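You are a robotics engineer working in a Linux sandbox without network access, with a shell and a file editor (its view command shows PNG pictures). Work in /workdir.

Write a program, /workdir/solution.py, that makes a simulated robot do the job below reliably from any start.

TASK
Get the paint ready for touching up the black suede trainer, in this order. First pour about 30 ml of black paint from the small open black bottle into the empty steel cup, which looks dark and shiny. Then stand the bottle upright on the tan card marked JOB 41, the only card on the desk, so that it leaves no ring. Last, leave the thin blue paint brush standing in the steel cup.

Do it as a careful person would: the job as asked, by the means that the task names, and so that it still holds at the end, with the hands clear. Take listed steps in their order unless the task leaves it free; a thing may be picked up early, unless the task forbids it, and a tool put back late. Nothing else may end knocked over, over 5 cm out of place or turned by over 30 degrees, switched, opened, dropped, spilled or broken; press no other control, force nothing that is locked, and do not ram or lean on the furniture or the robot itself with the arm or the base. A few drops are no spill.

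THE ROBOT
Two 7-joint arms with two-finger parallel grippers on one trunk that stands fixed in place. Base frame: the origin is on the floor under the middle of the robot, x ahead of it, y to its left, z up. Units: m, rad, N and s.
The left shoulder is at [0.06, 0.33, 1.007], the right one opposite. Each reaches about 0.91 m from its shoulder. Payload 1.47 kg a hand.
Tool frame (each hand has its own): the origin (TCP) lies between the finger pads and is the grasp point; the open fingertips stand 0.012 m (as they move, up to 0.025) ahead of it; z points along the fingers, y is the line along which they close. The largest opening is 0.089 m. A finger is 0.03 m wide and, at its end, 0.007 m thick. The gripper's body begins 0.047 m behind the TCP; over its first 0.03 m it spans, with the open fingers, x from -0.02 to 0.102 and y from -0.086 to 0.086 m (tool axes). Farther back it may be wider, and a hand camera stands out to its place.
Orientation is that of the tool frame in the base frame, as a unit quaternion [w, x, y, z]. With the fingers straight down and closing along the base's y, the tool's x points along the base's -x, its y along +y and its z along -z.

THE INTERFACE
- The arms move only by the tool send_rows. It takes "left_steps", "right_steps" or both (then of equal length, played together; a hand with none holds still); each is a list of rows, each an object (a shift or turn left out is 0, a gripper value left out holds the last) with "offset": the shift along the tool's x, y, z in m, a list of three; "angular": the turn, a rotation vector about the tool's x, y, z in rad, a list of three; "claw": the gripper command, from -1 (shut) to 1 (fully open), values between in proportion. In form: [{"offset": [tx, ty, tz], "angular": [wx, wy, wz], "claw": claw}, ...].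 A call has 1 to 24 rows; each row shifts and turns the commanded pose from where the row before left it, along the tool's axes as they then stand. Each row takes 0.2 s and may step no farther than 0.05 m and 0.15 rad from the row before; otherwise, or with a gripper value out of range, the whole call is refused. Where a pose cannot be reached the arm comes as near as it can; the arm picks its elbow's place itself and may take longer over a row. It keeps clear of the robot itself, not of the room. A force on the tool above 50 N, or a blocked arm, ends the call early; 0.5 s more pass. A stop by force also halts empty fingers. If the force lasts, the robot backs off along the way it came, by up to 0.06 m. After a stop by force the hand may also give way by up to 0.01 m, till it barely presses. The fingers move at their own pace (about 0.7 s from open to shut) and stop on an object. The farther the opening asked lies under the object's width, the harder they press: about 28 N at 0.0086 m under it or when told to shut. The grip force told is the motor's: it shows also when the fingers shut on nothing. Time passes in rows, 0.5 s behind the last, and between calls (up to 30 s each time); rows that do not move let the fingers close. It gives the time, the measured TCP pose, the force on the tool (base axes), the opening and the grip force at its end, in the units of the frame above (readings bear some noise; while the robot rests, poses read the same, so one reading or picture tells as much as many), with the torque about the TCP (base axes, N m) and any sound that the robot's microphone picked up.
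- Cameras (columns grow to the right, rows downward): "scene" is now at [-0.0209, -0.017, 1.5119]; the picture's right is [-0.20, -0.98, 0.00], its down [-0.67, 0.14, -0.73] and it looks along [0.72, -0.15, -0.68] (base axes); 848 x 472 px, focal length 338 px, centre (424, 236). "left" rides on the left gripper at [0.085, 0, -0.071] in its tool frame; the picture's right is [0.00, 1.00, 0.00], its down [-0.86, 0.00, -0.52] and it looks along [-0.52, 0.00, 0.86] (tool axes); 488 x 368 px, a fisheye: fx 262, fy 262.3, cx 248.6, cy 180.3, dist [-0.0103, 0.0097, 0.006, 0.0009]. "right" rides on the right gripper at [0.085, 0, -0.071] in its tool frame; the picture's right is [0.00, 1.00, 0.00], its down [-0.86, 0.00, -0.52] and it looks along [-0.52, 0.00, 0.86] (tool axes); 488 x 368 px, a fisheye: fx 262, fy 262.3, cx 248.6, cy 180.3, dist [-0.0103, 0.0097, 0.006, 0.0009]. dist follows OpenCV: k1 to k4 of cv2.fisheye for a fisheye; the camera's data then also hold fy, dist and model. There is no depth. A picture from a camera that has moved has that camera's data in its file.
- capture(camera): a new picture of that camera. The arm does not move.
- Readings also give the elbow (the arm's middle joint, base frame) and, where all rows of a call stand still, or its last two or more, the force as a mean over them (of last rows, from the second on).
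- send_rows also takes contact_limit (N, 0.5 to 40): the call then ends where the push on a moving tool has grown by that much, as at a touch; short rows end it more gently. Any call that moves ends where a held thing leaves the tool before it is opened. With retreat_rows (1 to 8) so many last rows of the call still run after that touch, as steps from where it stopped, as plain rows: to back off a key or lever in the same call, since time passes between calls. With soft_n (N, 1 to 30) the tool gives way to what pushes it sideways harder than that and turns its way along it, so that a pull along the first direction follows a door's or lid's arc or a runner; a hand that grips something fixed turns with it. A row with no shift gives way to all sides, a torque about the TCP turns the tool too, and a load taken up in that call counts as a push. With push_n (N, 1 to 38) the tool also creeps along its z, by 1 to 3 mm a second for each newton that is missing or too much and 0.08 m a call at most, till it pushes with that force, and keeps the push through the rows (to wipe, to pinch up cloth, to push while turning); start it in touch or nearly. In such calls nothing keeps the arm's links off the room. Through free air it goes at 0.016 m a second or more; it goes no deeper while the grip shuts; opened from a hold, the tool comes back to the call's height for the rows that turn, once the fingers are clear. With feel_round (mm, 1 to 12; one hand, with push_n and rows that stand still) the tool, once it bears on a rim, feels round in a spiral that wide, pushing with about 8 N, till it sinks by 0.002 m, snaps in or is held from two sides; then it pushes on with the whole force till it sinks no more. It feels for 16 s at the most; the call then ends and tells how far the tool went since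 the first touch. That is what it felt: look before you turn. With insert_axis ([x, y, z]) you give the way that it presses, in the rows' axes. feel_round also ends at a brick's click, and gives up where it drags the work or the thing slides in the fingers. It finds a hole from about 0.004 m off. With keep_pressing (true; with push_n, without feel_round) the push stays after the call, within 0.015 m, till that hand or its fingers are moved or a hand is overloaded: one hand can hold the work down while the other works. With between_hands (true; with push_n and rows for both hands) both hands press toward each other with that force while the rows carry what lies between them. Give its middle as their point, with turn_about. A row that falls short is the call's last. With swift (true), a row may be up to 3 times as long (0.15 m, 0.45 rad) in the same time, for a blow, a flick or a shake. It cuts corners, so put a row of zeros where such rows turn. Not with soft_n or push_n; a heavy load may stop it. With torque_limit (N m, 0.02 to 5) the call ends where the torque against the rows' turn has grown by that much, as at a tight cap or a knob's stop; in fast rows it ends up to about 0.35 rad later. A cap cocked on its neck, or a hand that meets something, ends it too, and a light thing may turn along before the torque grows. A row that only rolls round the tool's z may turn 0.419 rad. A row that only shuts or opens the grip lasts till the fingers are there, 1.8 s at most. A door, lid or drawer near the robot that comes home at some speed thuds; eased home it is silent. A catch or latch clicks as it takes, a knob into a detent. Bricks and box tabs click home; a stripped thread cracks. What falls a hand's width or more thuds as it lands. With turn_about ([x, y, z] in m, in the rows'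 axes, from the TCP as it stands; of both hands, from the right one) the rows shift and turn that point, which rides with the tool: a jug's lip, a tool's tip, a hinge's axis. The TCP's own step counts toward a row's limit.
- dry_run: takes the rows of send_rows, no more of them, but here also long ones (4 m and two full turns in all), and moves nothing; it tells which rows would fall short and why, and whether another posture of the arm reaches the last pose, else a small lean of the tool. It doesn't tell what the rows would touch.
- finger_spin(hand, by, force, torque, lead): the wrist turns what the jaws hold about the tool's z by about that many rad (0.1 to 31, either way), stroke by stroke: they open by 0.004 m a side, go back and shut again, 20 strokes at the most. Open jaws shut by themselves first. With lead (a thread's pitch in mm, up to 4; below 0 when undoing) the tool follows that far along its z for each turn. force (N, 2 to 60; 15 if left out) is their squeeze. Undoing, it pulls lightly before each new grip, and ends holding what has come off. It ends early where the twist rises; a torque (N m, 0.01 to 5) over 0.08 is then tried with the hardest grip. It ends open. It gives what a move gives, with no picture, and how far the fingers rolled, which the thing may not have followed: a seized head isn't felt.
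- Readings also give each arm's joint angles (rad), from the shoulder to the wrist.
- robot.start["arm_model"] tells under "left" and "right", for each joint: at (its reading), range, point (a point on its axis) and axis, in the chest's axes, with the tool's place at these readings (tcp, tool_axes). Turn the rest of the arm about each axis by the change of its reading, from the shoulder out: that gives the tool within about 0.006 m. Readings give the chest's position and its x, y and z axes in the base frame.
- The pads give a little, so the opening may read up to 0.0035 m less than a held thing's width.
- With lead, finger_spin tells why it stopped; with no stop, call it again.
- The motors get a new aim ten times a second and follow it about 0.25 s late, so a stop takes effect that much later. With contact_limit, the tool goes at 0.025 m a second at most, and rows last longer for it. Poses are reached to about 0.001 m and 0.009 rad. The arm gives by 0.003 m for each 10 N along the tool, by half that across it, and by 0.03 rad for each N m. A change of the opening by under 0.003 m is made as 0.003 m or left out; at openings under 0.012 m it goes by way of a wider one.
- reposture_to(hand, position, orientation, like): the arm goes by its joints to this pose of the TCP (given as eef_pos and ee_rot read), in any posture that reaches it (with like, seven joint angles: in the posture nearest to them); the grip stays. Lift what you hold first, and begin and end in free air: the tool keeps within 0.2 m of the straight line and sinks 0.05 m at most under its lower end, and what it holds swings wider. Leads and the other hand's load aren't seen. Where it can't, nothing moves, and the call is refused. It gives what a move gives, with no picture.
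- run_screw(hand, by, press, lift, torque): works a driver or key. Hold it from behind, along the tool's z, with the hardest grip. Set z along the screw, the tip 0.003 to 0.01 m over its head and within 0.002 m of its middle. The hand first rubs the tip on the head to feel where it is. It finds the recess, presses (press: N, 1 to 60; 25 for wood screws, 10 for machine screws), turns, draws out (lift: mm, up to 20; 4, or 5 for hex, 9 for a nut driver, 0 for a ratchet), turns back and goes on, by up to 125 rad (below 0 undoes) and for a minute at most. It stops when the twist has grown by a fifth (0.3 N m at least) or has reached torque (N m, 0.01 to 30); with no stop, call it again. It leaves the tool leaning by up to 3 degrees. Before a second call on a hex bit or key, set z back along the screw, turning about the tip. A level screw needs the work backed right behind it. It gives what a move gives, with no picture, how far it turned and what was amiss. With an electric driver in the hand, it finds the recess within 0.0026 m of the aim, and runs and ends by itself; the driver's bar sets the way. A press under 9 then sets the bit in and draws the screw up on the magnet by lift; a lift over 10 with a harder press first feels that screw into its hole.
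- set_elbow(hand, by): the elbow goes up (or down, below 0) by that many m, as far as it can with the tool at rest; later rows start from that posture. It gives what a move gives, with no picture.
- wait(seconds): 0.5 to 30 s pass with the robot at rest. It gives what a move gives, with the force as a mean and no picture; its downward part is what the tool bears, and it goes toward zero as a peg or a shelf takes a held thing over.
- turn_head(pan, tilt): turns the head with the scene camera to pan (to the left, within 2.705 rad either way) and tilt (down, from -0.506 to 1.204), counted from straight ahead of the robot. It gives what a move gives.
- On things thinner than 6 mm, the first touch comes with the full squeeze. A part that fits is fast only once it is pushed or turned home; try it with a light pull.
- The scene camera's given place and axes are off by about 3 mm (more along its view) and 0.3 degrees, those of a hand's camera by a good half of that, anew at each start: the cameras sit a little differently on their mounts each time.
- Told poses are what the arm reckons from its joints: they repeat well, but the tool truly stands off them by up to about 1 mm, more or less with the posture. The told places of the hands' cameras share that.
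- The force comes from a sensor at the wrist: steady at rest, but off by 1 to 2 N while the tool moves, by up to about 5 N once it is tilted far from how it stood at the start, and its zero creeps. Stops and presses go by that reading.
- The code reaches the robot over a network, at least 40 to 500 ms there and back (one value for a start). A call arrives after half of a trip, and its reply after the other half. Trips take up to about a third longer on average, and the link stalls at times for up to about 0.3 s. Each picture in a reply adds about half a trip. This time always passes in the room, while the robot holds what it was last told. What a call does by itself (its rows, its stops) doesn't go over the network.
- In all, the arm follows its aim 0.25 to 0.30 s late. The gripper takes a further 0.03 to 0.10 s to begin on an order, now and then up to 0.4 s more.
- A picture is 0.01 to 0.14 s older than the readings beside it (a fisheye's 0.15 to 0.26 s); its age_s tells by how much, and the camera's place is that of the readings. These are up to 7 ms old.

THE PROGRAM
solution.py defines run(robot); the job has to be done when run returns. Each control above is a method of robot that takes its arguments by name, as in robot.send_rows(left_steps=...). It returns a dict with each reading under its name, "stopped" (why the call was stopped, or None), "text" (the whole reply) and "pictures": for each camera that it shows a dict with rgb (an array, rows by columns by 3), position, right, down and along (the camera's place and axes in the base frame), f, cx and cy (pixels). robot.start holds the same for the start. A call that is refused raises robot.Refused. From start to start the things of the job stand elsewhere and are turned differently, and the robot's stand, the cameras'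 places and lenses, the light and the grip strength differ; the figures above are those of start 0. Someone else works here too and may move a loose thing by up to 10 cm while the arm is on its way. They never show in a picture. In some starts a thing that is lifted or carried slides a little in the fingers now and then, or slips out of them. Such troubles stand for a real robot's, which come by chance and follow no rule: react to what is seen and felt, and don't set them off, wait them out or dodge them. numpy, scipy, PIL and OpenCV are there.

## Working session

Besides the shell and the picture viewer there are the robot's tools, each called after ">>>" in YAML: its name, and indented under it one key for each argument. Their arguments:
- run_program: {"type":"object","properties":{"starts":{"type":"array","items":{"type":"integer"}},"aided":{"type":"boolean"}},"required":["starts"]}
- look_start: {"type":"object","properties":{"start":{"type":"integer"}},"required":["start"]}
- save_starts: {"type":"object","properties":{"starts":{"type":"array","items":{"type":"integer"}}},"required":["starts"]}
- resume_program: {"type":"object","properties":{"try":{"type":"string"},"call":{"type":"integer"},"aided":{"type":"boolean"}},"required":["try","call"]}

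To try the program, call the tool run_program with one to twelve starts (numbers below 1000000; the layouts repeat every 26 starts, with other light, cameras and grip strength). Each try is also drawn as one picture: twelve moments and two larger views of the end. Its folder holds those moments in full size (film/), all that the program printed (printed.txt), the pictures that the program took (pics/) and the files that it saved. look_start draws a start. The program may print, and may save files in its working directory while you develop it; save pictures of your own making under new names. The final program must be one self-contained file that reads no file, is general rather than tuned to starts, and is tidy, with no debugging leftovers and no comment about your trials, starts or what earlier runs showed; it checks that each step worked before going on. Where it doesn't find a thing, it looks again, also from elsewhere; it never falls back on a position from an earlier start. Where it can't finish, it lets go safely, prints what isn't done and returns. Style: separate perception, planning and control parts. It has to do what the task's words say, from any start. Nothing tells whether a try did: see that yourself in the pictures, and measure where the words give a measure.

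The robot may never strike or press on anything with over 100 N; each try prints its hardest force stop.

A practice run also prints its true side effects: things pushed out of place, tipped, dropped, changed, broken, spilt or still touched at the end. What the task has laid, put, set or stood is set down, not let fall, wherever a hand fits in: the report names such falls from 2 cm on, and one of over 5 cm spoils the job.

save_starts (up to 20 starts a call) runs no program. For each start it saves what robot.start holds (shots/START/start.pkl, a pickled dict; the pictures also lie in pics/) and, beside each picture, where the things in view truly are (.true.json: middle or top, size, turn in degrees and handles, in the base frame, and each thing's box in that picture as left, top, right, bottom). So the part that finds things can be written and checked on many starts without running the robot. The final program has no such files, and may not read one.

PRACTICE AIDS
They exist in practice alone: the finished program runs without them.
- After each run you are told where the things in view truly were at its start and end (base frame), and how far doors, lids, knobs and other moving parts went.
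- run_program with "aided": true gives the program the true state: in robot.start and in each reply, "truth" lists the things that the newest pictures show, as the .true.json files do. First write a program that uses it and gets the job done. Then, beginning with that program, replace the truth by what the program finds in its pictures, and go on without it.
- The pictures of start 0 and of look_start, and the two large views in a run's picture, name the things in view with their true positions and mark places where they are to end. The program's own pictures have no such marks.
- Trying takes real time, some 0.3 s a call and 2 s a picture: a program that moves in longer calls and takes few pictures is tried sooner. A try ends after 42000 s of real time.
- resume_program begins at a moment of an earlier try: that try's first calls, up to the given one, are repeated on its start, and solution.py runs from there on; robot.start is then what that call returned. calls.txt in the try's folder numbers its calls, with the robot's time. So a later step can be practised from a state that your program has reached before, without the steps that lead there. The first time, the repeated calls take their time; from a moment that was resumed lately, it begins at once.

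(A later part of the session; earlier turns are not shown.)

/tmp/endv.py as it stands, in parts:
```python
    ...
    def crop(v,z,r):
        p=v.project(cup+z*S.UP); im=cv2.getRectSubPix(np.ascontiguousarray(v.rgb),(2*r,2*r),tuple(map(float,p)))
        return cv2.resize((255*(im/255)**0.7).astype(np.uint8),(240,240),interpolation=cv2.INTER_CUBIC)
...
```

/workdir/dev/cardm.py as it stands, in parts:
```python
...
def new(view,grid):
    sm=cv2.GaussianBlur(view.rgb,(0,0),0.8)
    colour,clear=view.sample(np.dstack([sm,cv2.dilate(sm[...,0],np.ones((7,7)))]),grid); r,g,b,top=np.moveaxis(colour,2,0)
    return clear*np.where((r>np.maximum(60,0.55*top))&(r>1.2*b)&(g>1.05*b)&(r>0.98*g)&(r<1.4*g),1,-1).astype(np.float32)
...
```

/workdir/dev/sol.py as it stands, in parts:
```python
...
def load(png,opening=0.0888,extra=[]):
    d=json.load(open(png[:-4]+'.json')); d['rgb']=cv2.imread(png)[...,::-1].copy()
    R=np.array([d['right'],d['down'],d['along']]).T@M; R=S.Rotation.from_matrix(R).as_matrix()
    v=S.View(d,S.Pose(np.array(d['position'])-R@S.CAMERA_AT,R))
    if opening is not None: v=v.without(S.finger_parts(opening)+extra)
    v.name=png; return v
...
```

```bash
cd /workdir && python3 - <<'E'
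from PIL import Image, ImageDraw
for name, ss in (("a", range(348,354)), ("b", range(354,360))):
    M = Image.new("RGB", (1280*2*3//4, 400*3*3//4+0))
    for i, s in enumerate(ss):
        im = Image.open(f"runs/041_start{s}/film.png").convert("RGB").crop((0,600,1280,1000)).resize((960,300), Image.LANCZOS)
        ImageDraw.Draw(im).text((4,2), str(s), fill=(255,255,0))
        M.paste(im, ((i%2)*960, (i//2)*300))
    M.save(f"dev/end041_{name}.png")
E
sed -n 1,60p dev/margins.py; echo -----; sed -n 1,40p dev/cardm.py; echo ----; sed -n 1,50p dev/slips.py
```

```text
"margins of the survey's detectors over stored surveys (source as it stands)"
from sol import *
import os
from multiprocessing import Pool
pc=S.point_cloud
def one(run):
    V=[load(f) for f in files('/workdir/runs/'+run)[:18]]
    cf=f'clouds/{run}.npy'
    if not os.path.exists(cf): np.save(cf,pc(V).astype(np.float32))
    S.point_cloud=lambda v:np.load(cf).astype(float)
    D=S.DeskMap(V); lay=int(run.split('start')[1])%26
    T=json.load(open(f'/workdir/shots/{lay}/pics/000_scene.true.json')); T=T if isinstance(T,list) else T.get('things',T.get('truth'))
    T={t['name']:np.array(t['centre']) for t in T}; out=[]
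    for ring,n in ((S.MOUTH_EDGE,'black paint bottle'),(S.CUP_RIM,'steel cup')):
        r=S.search_ring(V,ring,D)
        out+=[max([s for c,s in r if S.gap(c,T[n])<0.02],default=0),max([s for c,s in r if S.gap(c,T[n])>=0.02],default=0)]
    c=S.find_card(V,D); out.append(1000*S.gap(c.centre,T['job board']) if c else 999)
    f=[b for v in V for b in S.brushes_in(v,D.z+0.01)]; e=np.array([S.gap(b.at(0.0925),T['paint brush']) for b in f])
    out+=[(e<0.02).sum(),(e>=0.02).sum()]
    return run,out
if __name__=='__main__':
    runs=sorted(os.path.basename(d) for p in sys.argv[1:] for d in glob.glob(f'/workdir/runs/{p}_start*'))
    R=Pool(2).map(one,runs,1); A=np.array([o for _,o in R],float); N=[r[9:] for r,_ in R]
    for k,n in ((0,'bottle'),(2,'cup'),(5,'brush')):
        m=A[:,k]-A[:,k+1]
        print(n,'true min/med',A[:,k].min().round(2),np.median(A[:,k]).round(2),'false max/med',A[:,k+1].max().round(2),np.median(A[:,k+1]).round(2),[(N[j],*A[j,k:k+2].round(2).tolist()) for j in np.argsort(m)[:5]])
    print('card mm',[(N[j],round(float(A[j,4]),1)) for j in np.argsort(-A[:,4])[:5]])
-----
"margin between the true card and the best false place, over stored surveys"
from sol import *
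import os
from multiprocessing import Pool
pc=S.point_cloud
def old(view,grid):
    colour,clear=view.sample(cv2.GaussianBlur(view.rgb,(0,0),0.8),grid); r,g,b=np.moveaxis(colour,2,0)
    return clear*np.where((r>60)&(r>1.2*b)&(g>1.05*b)&(r>0.98*g)&(r<1.4*g),1,-1).astype(np.float32)
def new(view,grid):
    sm=cv2.GaussianBlur(view.rgb,(0,0),0.8)
    colour,clear=view.sample(np.dstack([sm,cv2.dilate(sm[...,0],np.ones((7,7)))]),grid); r,g,b,top=np.moveaxis(colour,2,0)
    return clear*np.where((r>np.maximum(60,0.55*top))&(r>1.2*b)&(g>1.05*b)&(r>0.98*g)&(r<1.4*g),1,-1).astype(np.float32)
def best(ev,allowed):
    off=S.plane_grid([-0.09]*2,[0.091]*2,0.,0.002); b=None
    for h in np.radians(np.arange(0,180,6.)):
        m=S.Card(np.zeros(3),h).margin(off); i,o=m>=0,(m<0)&(m>-0.012)
        s=cv2.filter2D(ev,-1,(i/i.sum()-o/o.sum()).astype(np.float32),borderType=cv2.BORDER_CONSTANT)*allowed
        b=s if b is None else np.maximum(b,s)
    return b
def one(run):
    V=[load(f) for f in files('/workdir/runs/'+run)[:18]]
    cf=f'clouds/{run}.npy'
    if not os.path.exists(cf): np.save(cf,pc(V).astype(np.float32))
    S.point_cloud=lambda v:np.load(cf).astype(float)
    D=S.DeskMap(V); lay=int(run.split('start')[1])%26
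    T=json.load(open(glob.glob(f'/workdir/shots/{lay}/pics/000_scene.true.json')[0])); T=T if isinstance(T,list) else T.get('things',T.get('truth'))
    c=np.array(next(t for t in T if t['name']=='job board')['centre'])
    grid,allowed=D.search_area(None,0.13,0.08,0.002,0.002); near=S.gap(grid,c)<0.012; far=S.gap(grid,c)>0.06; out=[]
    for f,wt in ((old,0),(new,0),(new,1)):
        seen=np.array([f(v,grid) for v in V])
        if wt: seen*=np.array([((v.eye[2]-D.z)/np.linalg.norm(v.eye-grid,axis=-1))**4 for v in V],np.float32)
        ev=(seen.sum(0)/np.maximum(np.abs(seen).sum(0),1e-6 if wt else 1)).astype(np.float32)
        b=best(ev,allowed); out+=[b[near].max(),b[far].max()]
    return run,out
if __name__=='__main__':
    runs=sorted(os.path.basename(d) for p in sys.argv[1:] for d in glob.glob(f'/workdir/runs/{p}_start*'))
    R=Pool(2).map(one,runs,1); A=np.array([o for _,o in R])
    for k in range(3):
        m=A[:,2*k]-A[:,2*k+1]; i=np.argsort(m)[:4]
        print(k,'true min/med',A[:,2*k].min().round(2),np.median(A[:,2*k]).round(2),'false max',A[:,2*k+1].max().round(2),[(R[j][0][9:],round(float(m[j]),2)) for j in i])
----
import glob,re,pickle,json,numpy as np,os
for f in sorted(glob.glob('/workdir/runs/*/log.txt')):
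    d=os.path.dirname(f); L=open(f).read().split('\n')
    if not os.path.exists(d+'/meta.pkl'): continue
    ev=[l for l in L if 'left the tool' in l and 'TEXT' not in l and 'TROUBLE' not in l]
    if not ev: continue
    M=pickle.load(open(d+'/meta.pkl','rb'))
    for l in ev:
        t=float(l.split()[0]); p=np.array(re.search(r'p\[([^\]]*)\]',l).group(1).split(),float); w=float(re.search(r' w(\S+)',l).group(1))
        def bot(m): return next((x for x in m['truth'] if x['name']=='black paint bottle'),None)
        b=[m for m in M if m['t']<t and bot(m)]; a=[m for m in M if m['t']>t and bot(m)]
        if not b: continue
        m=b[-1]; pj=glob.glob(d+'/pics/*_'+m['hand']+'.json')
        pj=sorted(x for x in pj if 'true' not in x)
        js=[json.load(open(x)) for x in pj]
        c=np.array(bot(m)['centre'])
        j=min(js,key=lambda j:np.linalg.norm(np.array(j['position'])-c-[0,0,0.11]))
        r=np.array(j['right']); h=np.array([-r[1],r[0]]); h/=np.linalg.norm(h)
        if a:
            e=bot(a[0]); dd=(np.array(e['centre'])-c)[:2]
            s=f"fwd {dd@h*1000:6.1f} side {dd@r[:2]*1000:6.1f} z {e['centre'][2]:.3f} tilt {e.get('tilt')}"
        else: s='unseen after'
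        print(d[14:],l.split()[1],m['who'],f'dt {t-m["t"]:.1f} z {p[2]:.3f} w {w:.3f}',s)
```

View /workdir/dev/end041_a.png

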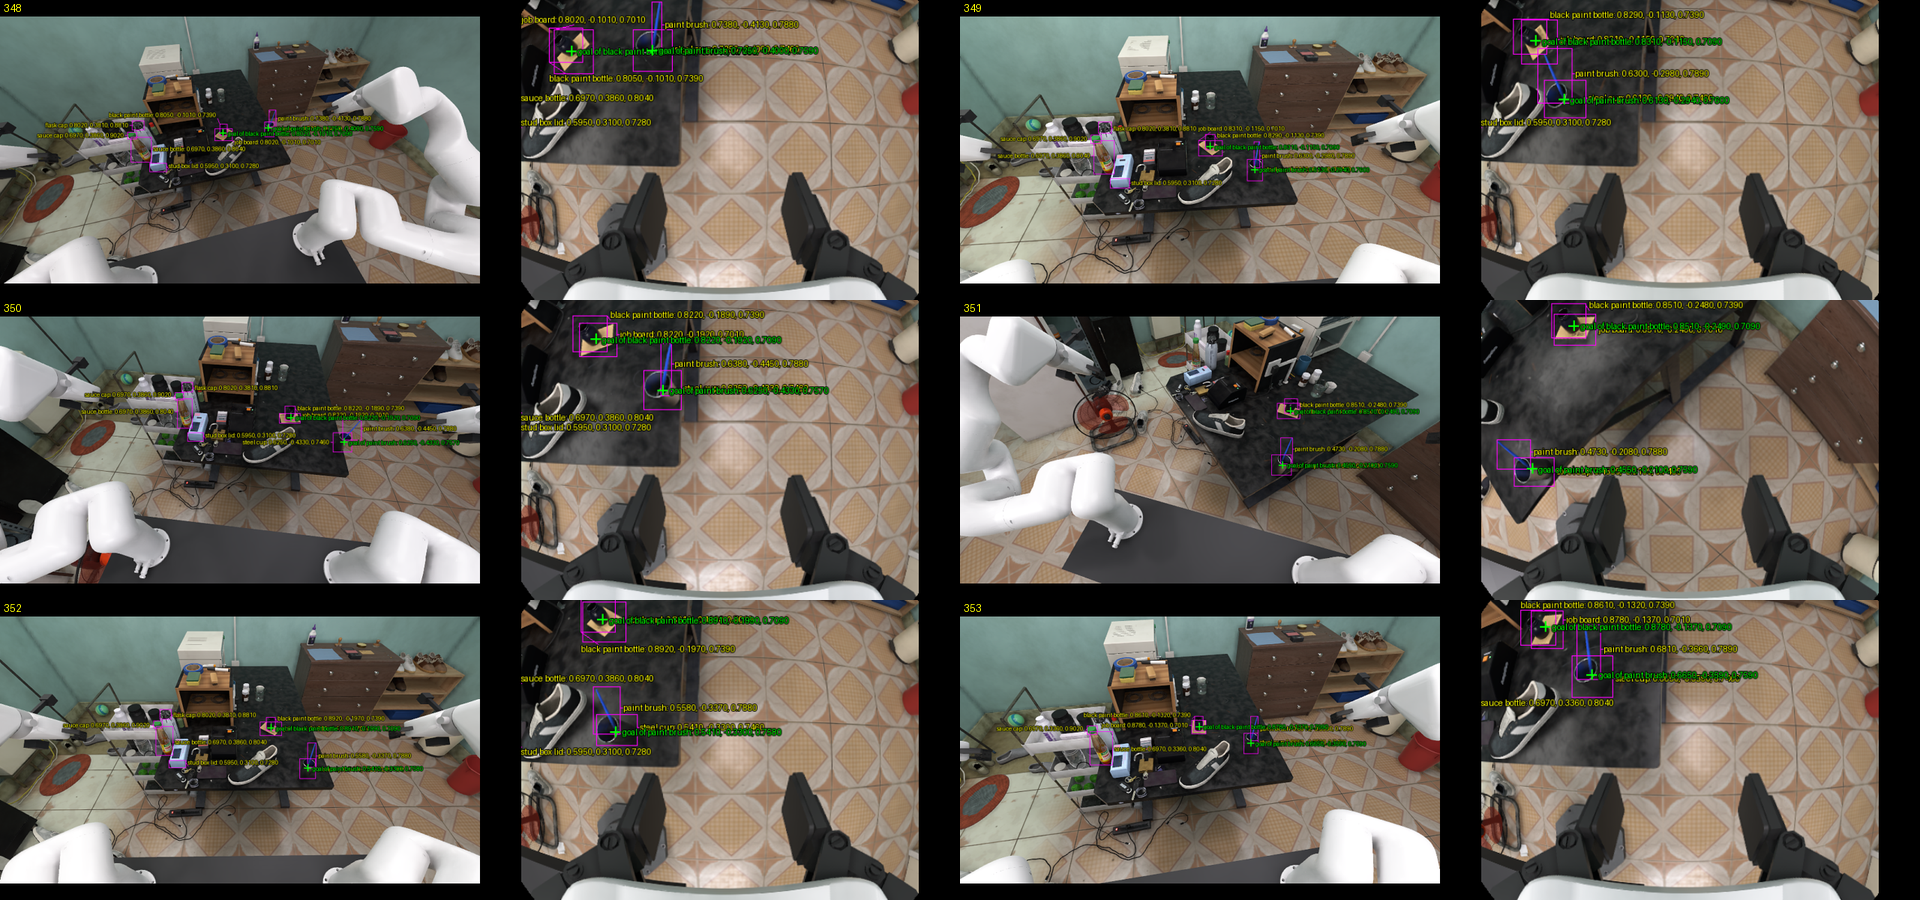

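View /workdir/dev/end041_b.png

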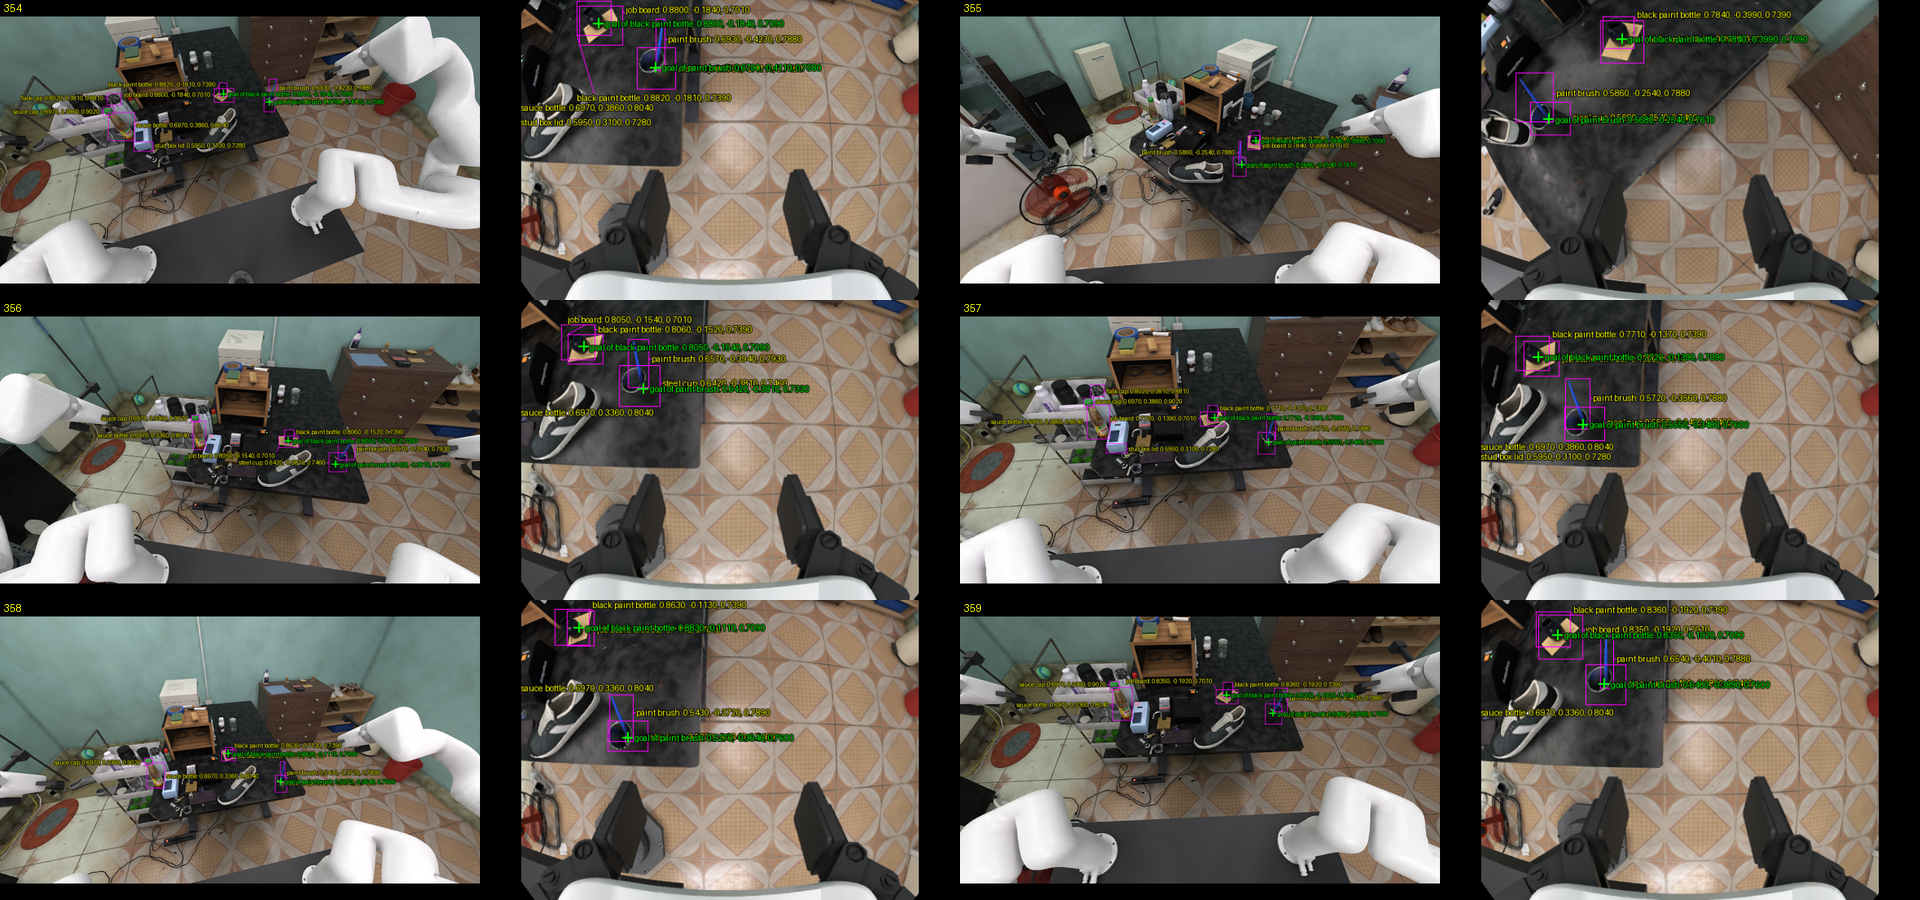

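```bash
cd /workdir && cmp solution.py runs/041_start358/solution.py && cmp solution.py runs/040_start336/solution.py && echo same; python3 - <<'E'
import glob, json, os
from PIL import Image, ImageDraw
fs = sorted(f for f in glob.glob('runs/041_start358/pics/*_left.png') if int(os.path.basename(f)[:3]) > 150)
print([os.path.basename(f)[:3] for f in fs])
n=len(fs); cols=6; w,h=325,245
M = Image.new("RGB", (cols*w, ((n+cols-1)//cols)*h))
for i,f in enumerate(fs):
    im = Image.open(f).convert("RGB").resize((w,h), Image.LANCZOS)
    j = json.load(open(f[:-4]+'.json'))
    ImageDraw.Draw(im).text((4,2), os.path.basename(f)[:3]+' z%.3f'%j['position'][2], fill=(255,255,0))
    M.paste(im, ((i%cols)*w, (i//cols)*h))
M.save('dev/left358.png'); print(M.size)
E
```

```text
same
['354', '359', '376', '378', '380', '382', '384', '386', '388', '390', '392', '419', '425', '431', '434', '439', '446']
(1950, 735)
```

View /workdir/dev/left358.png

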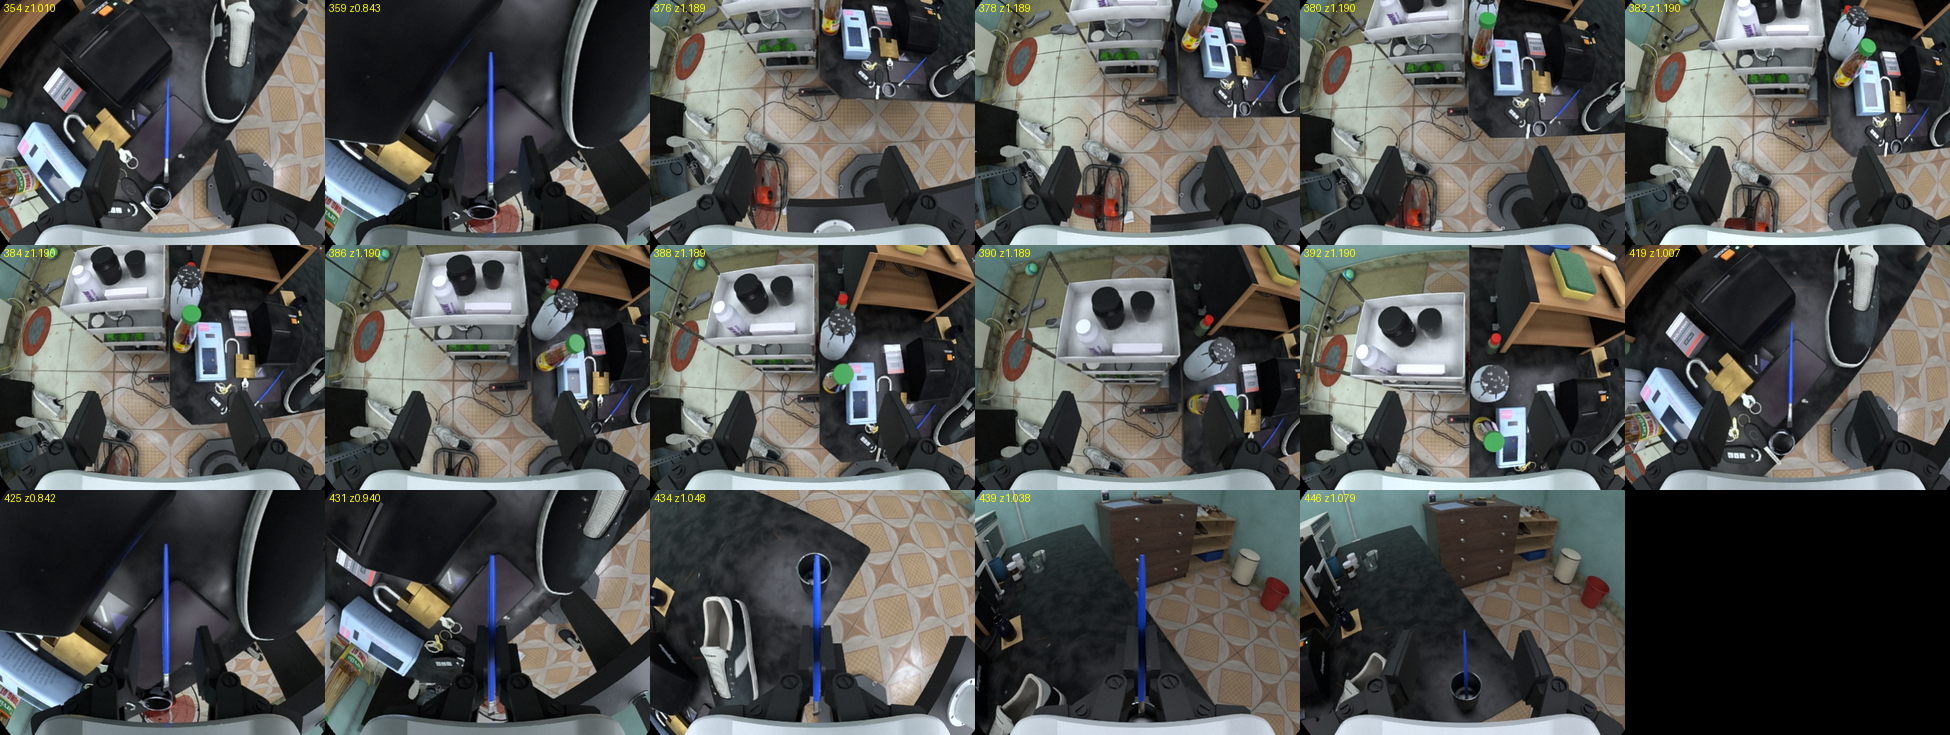

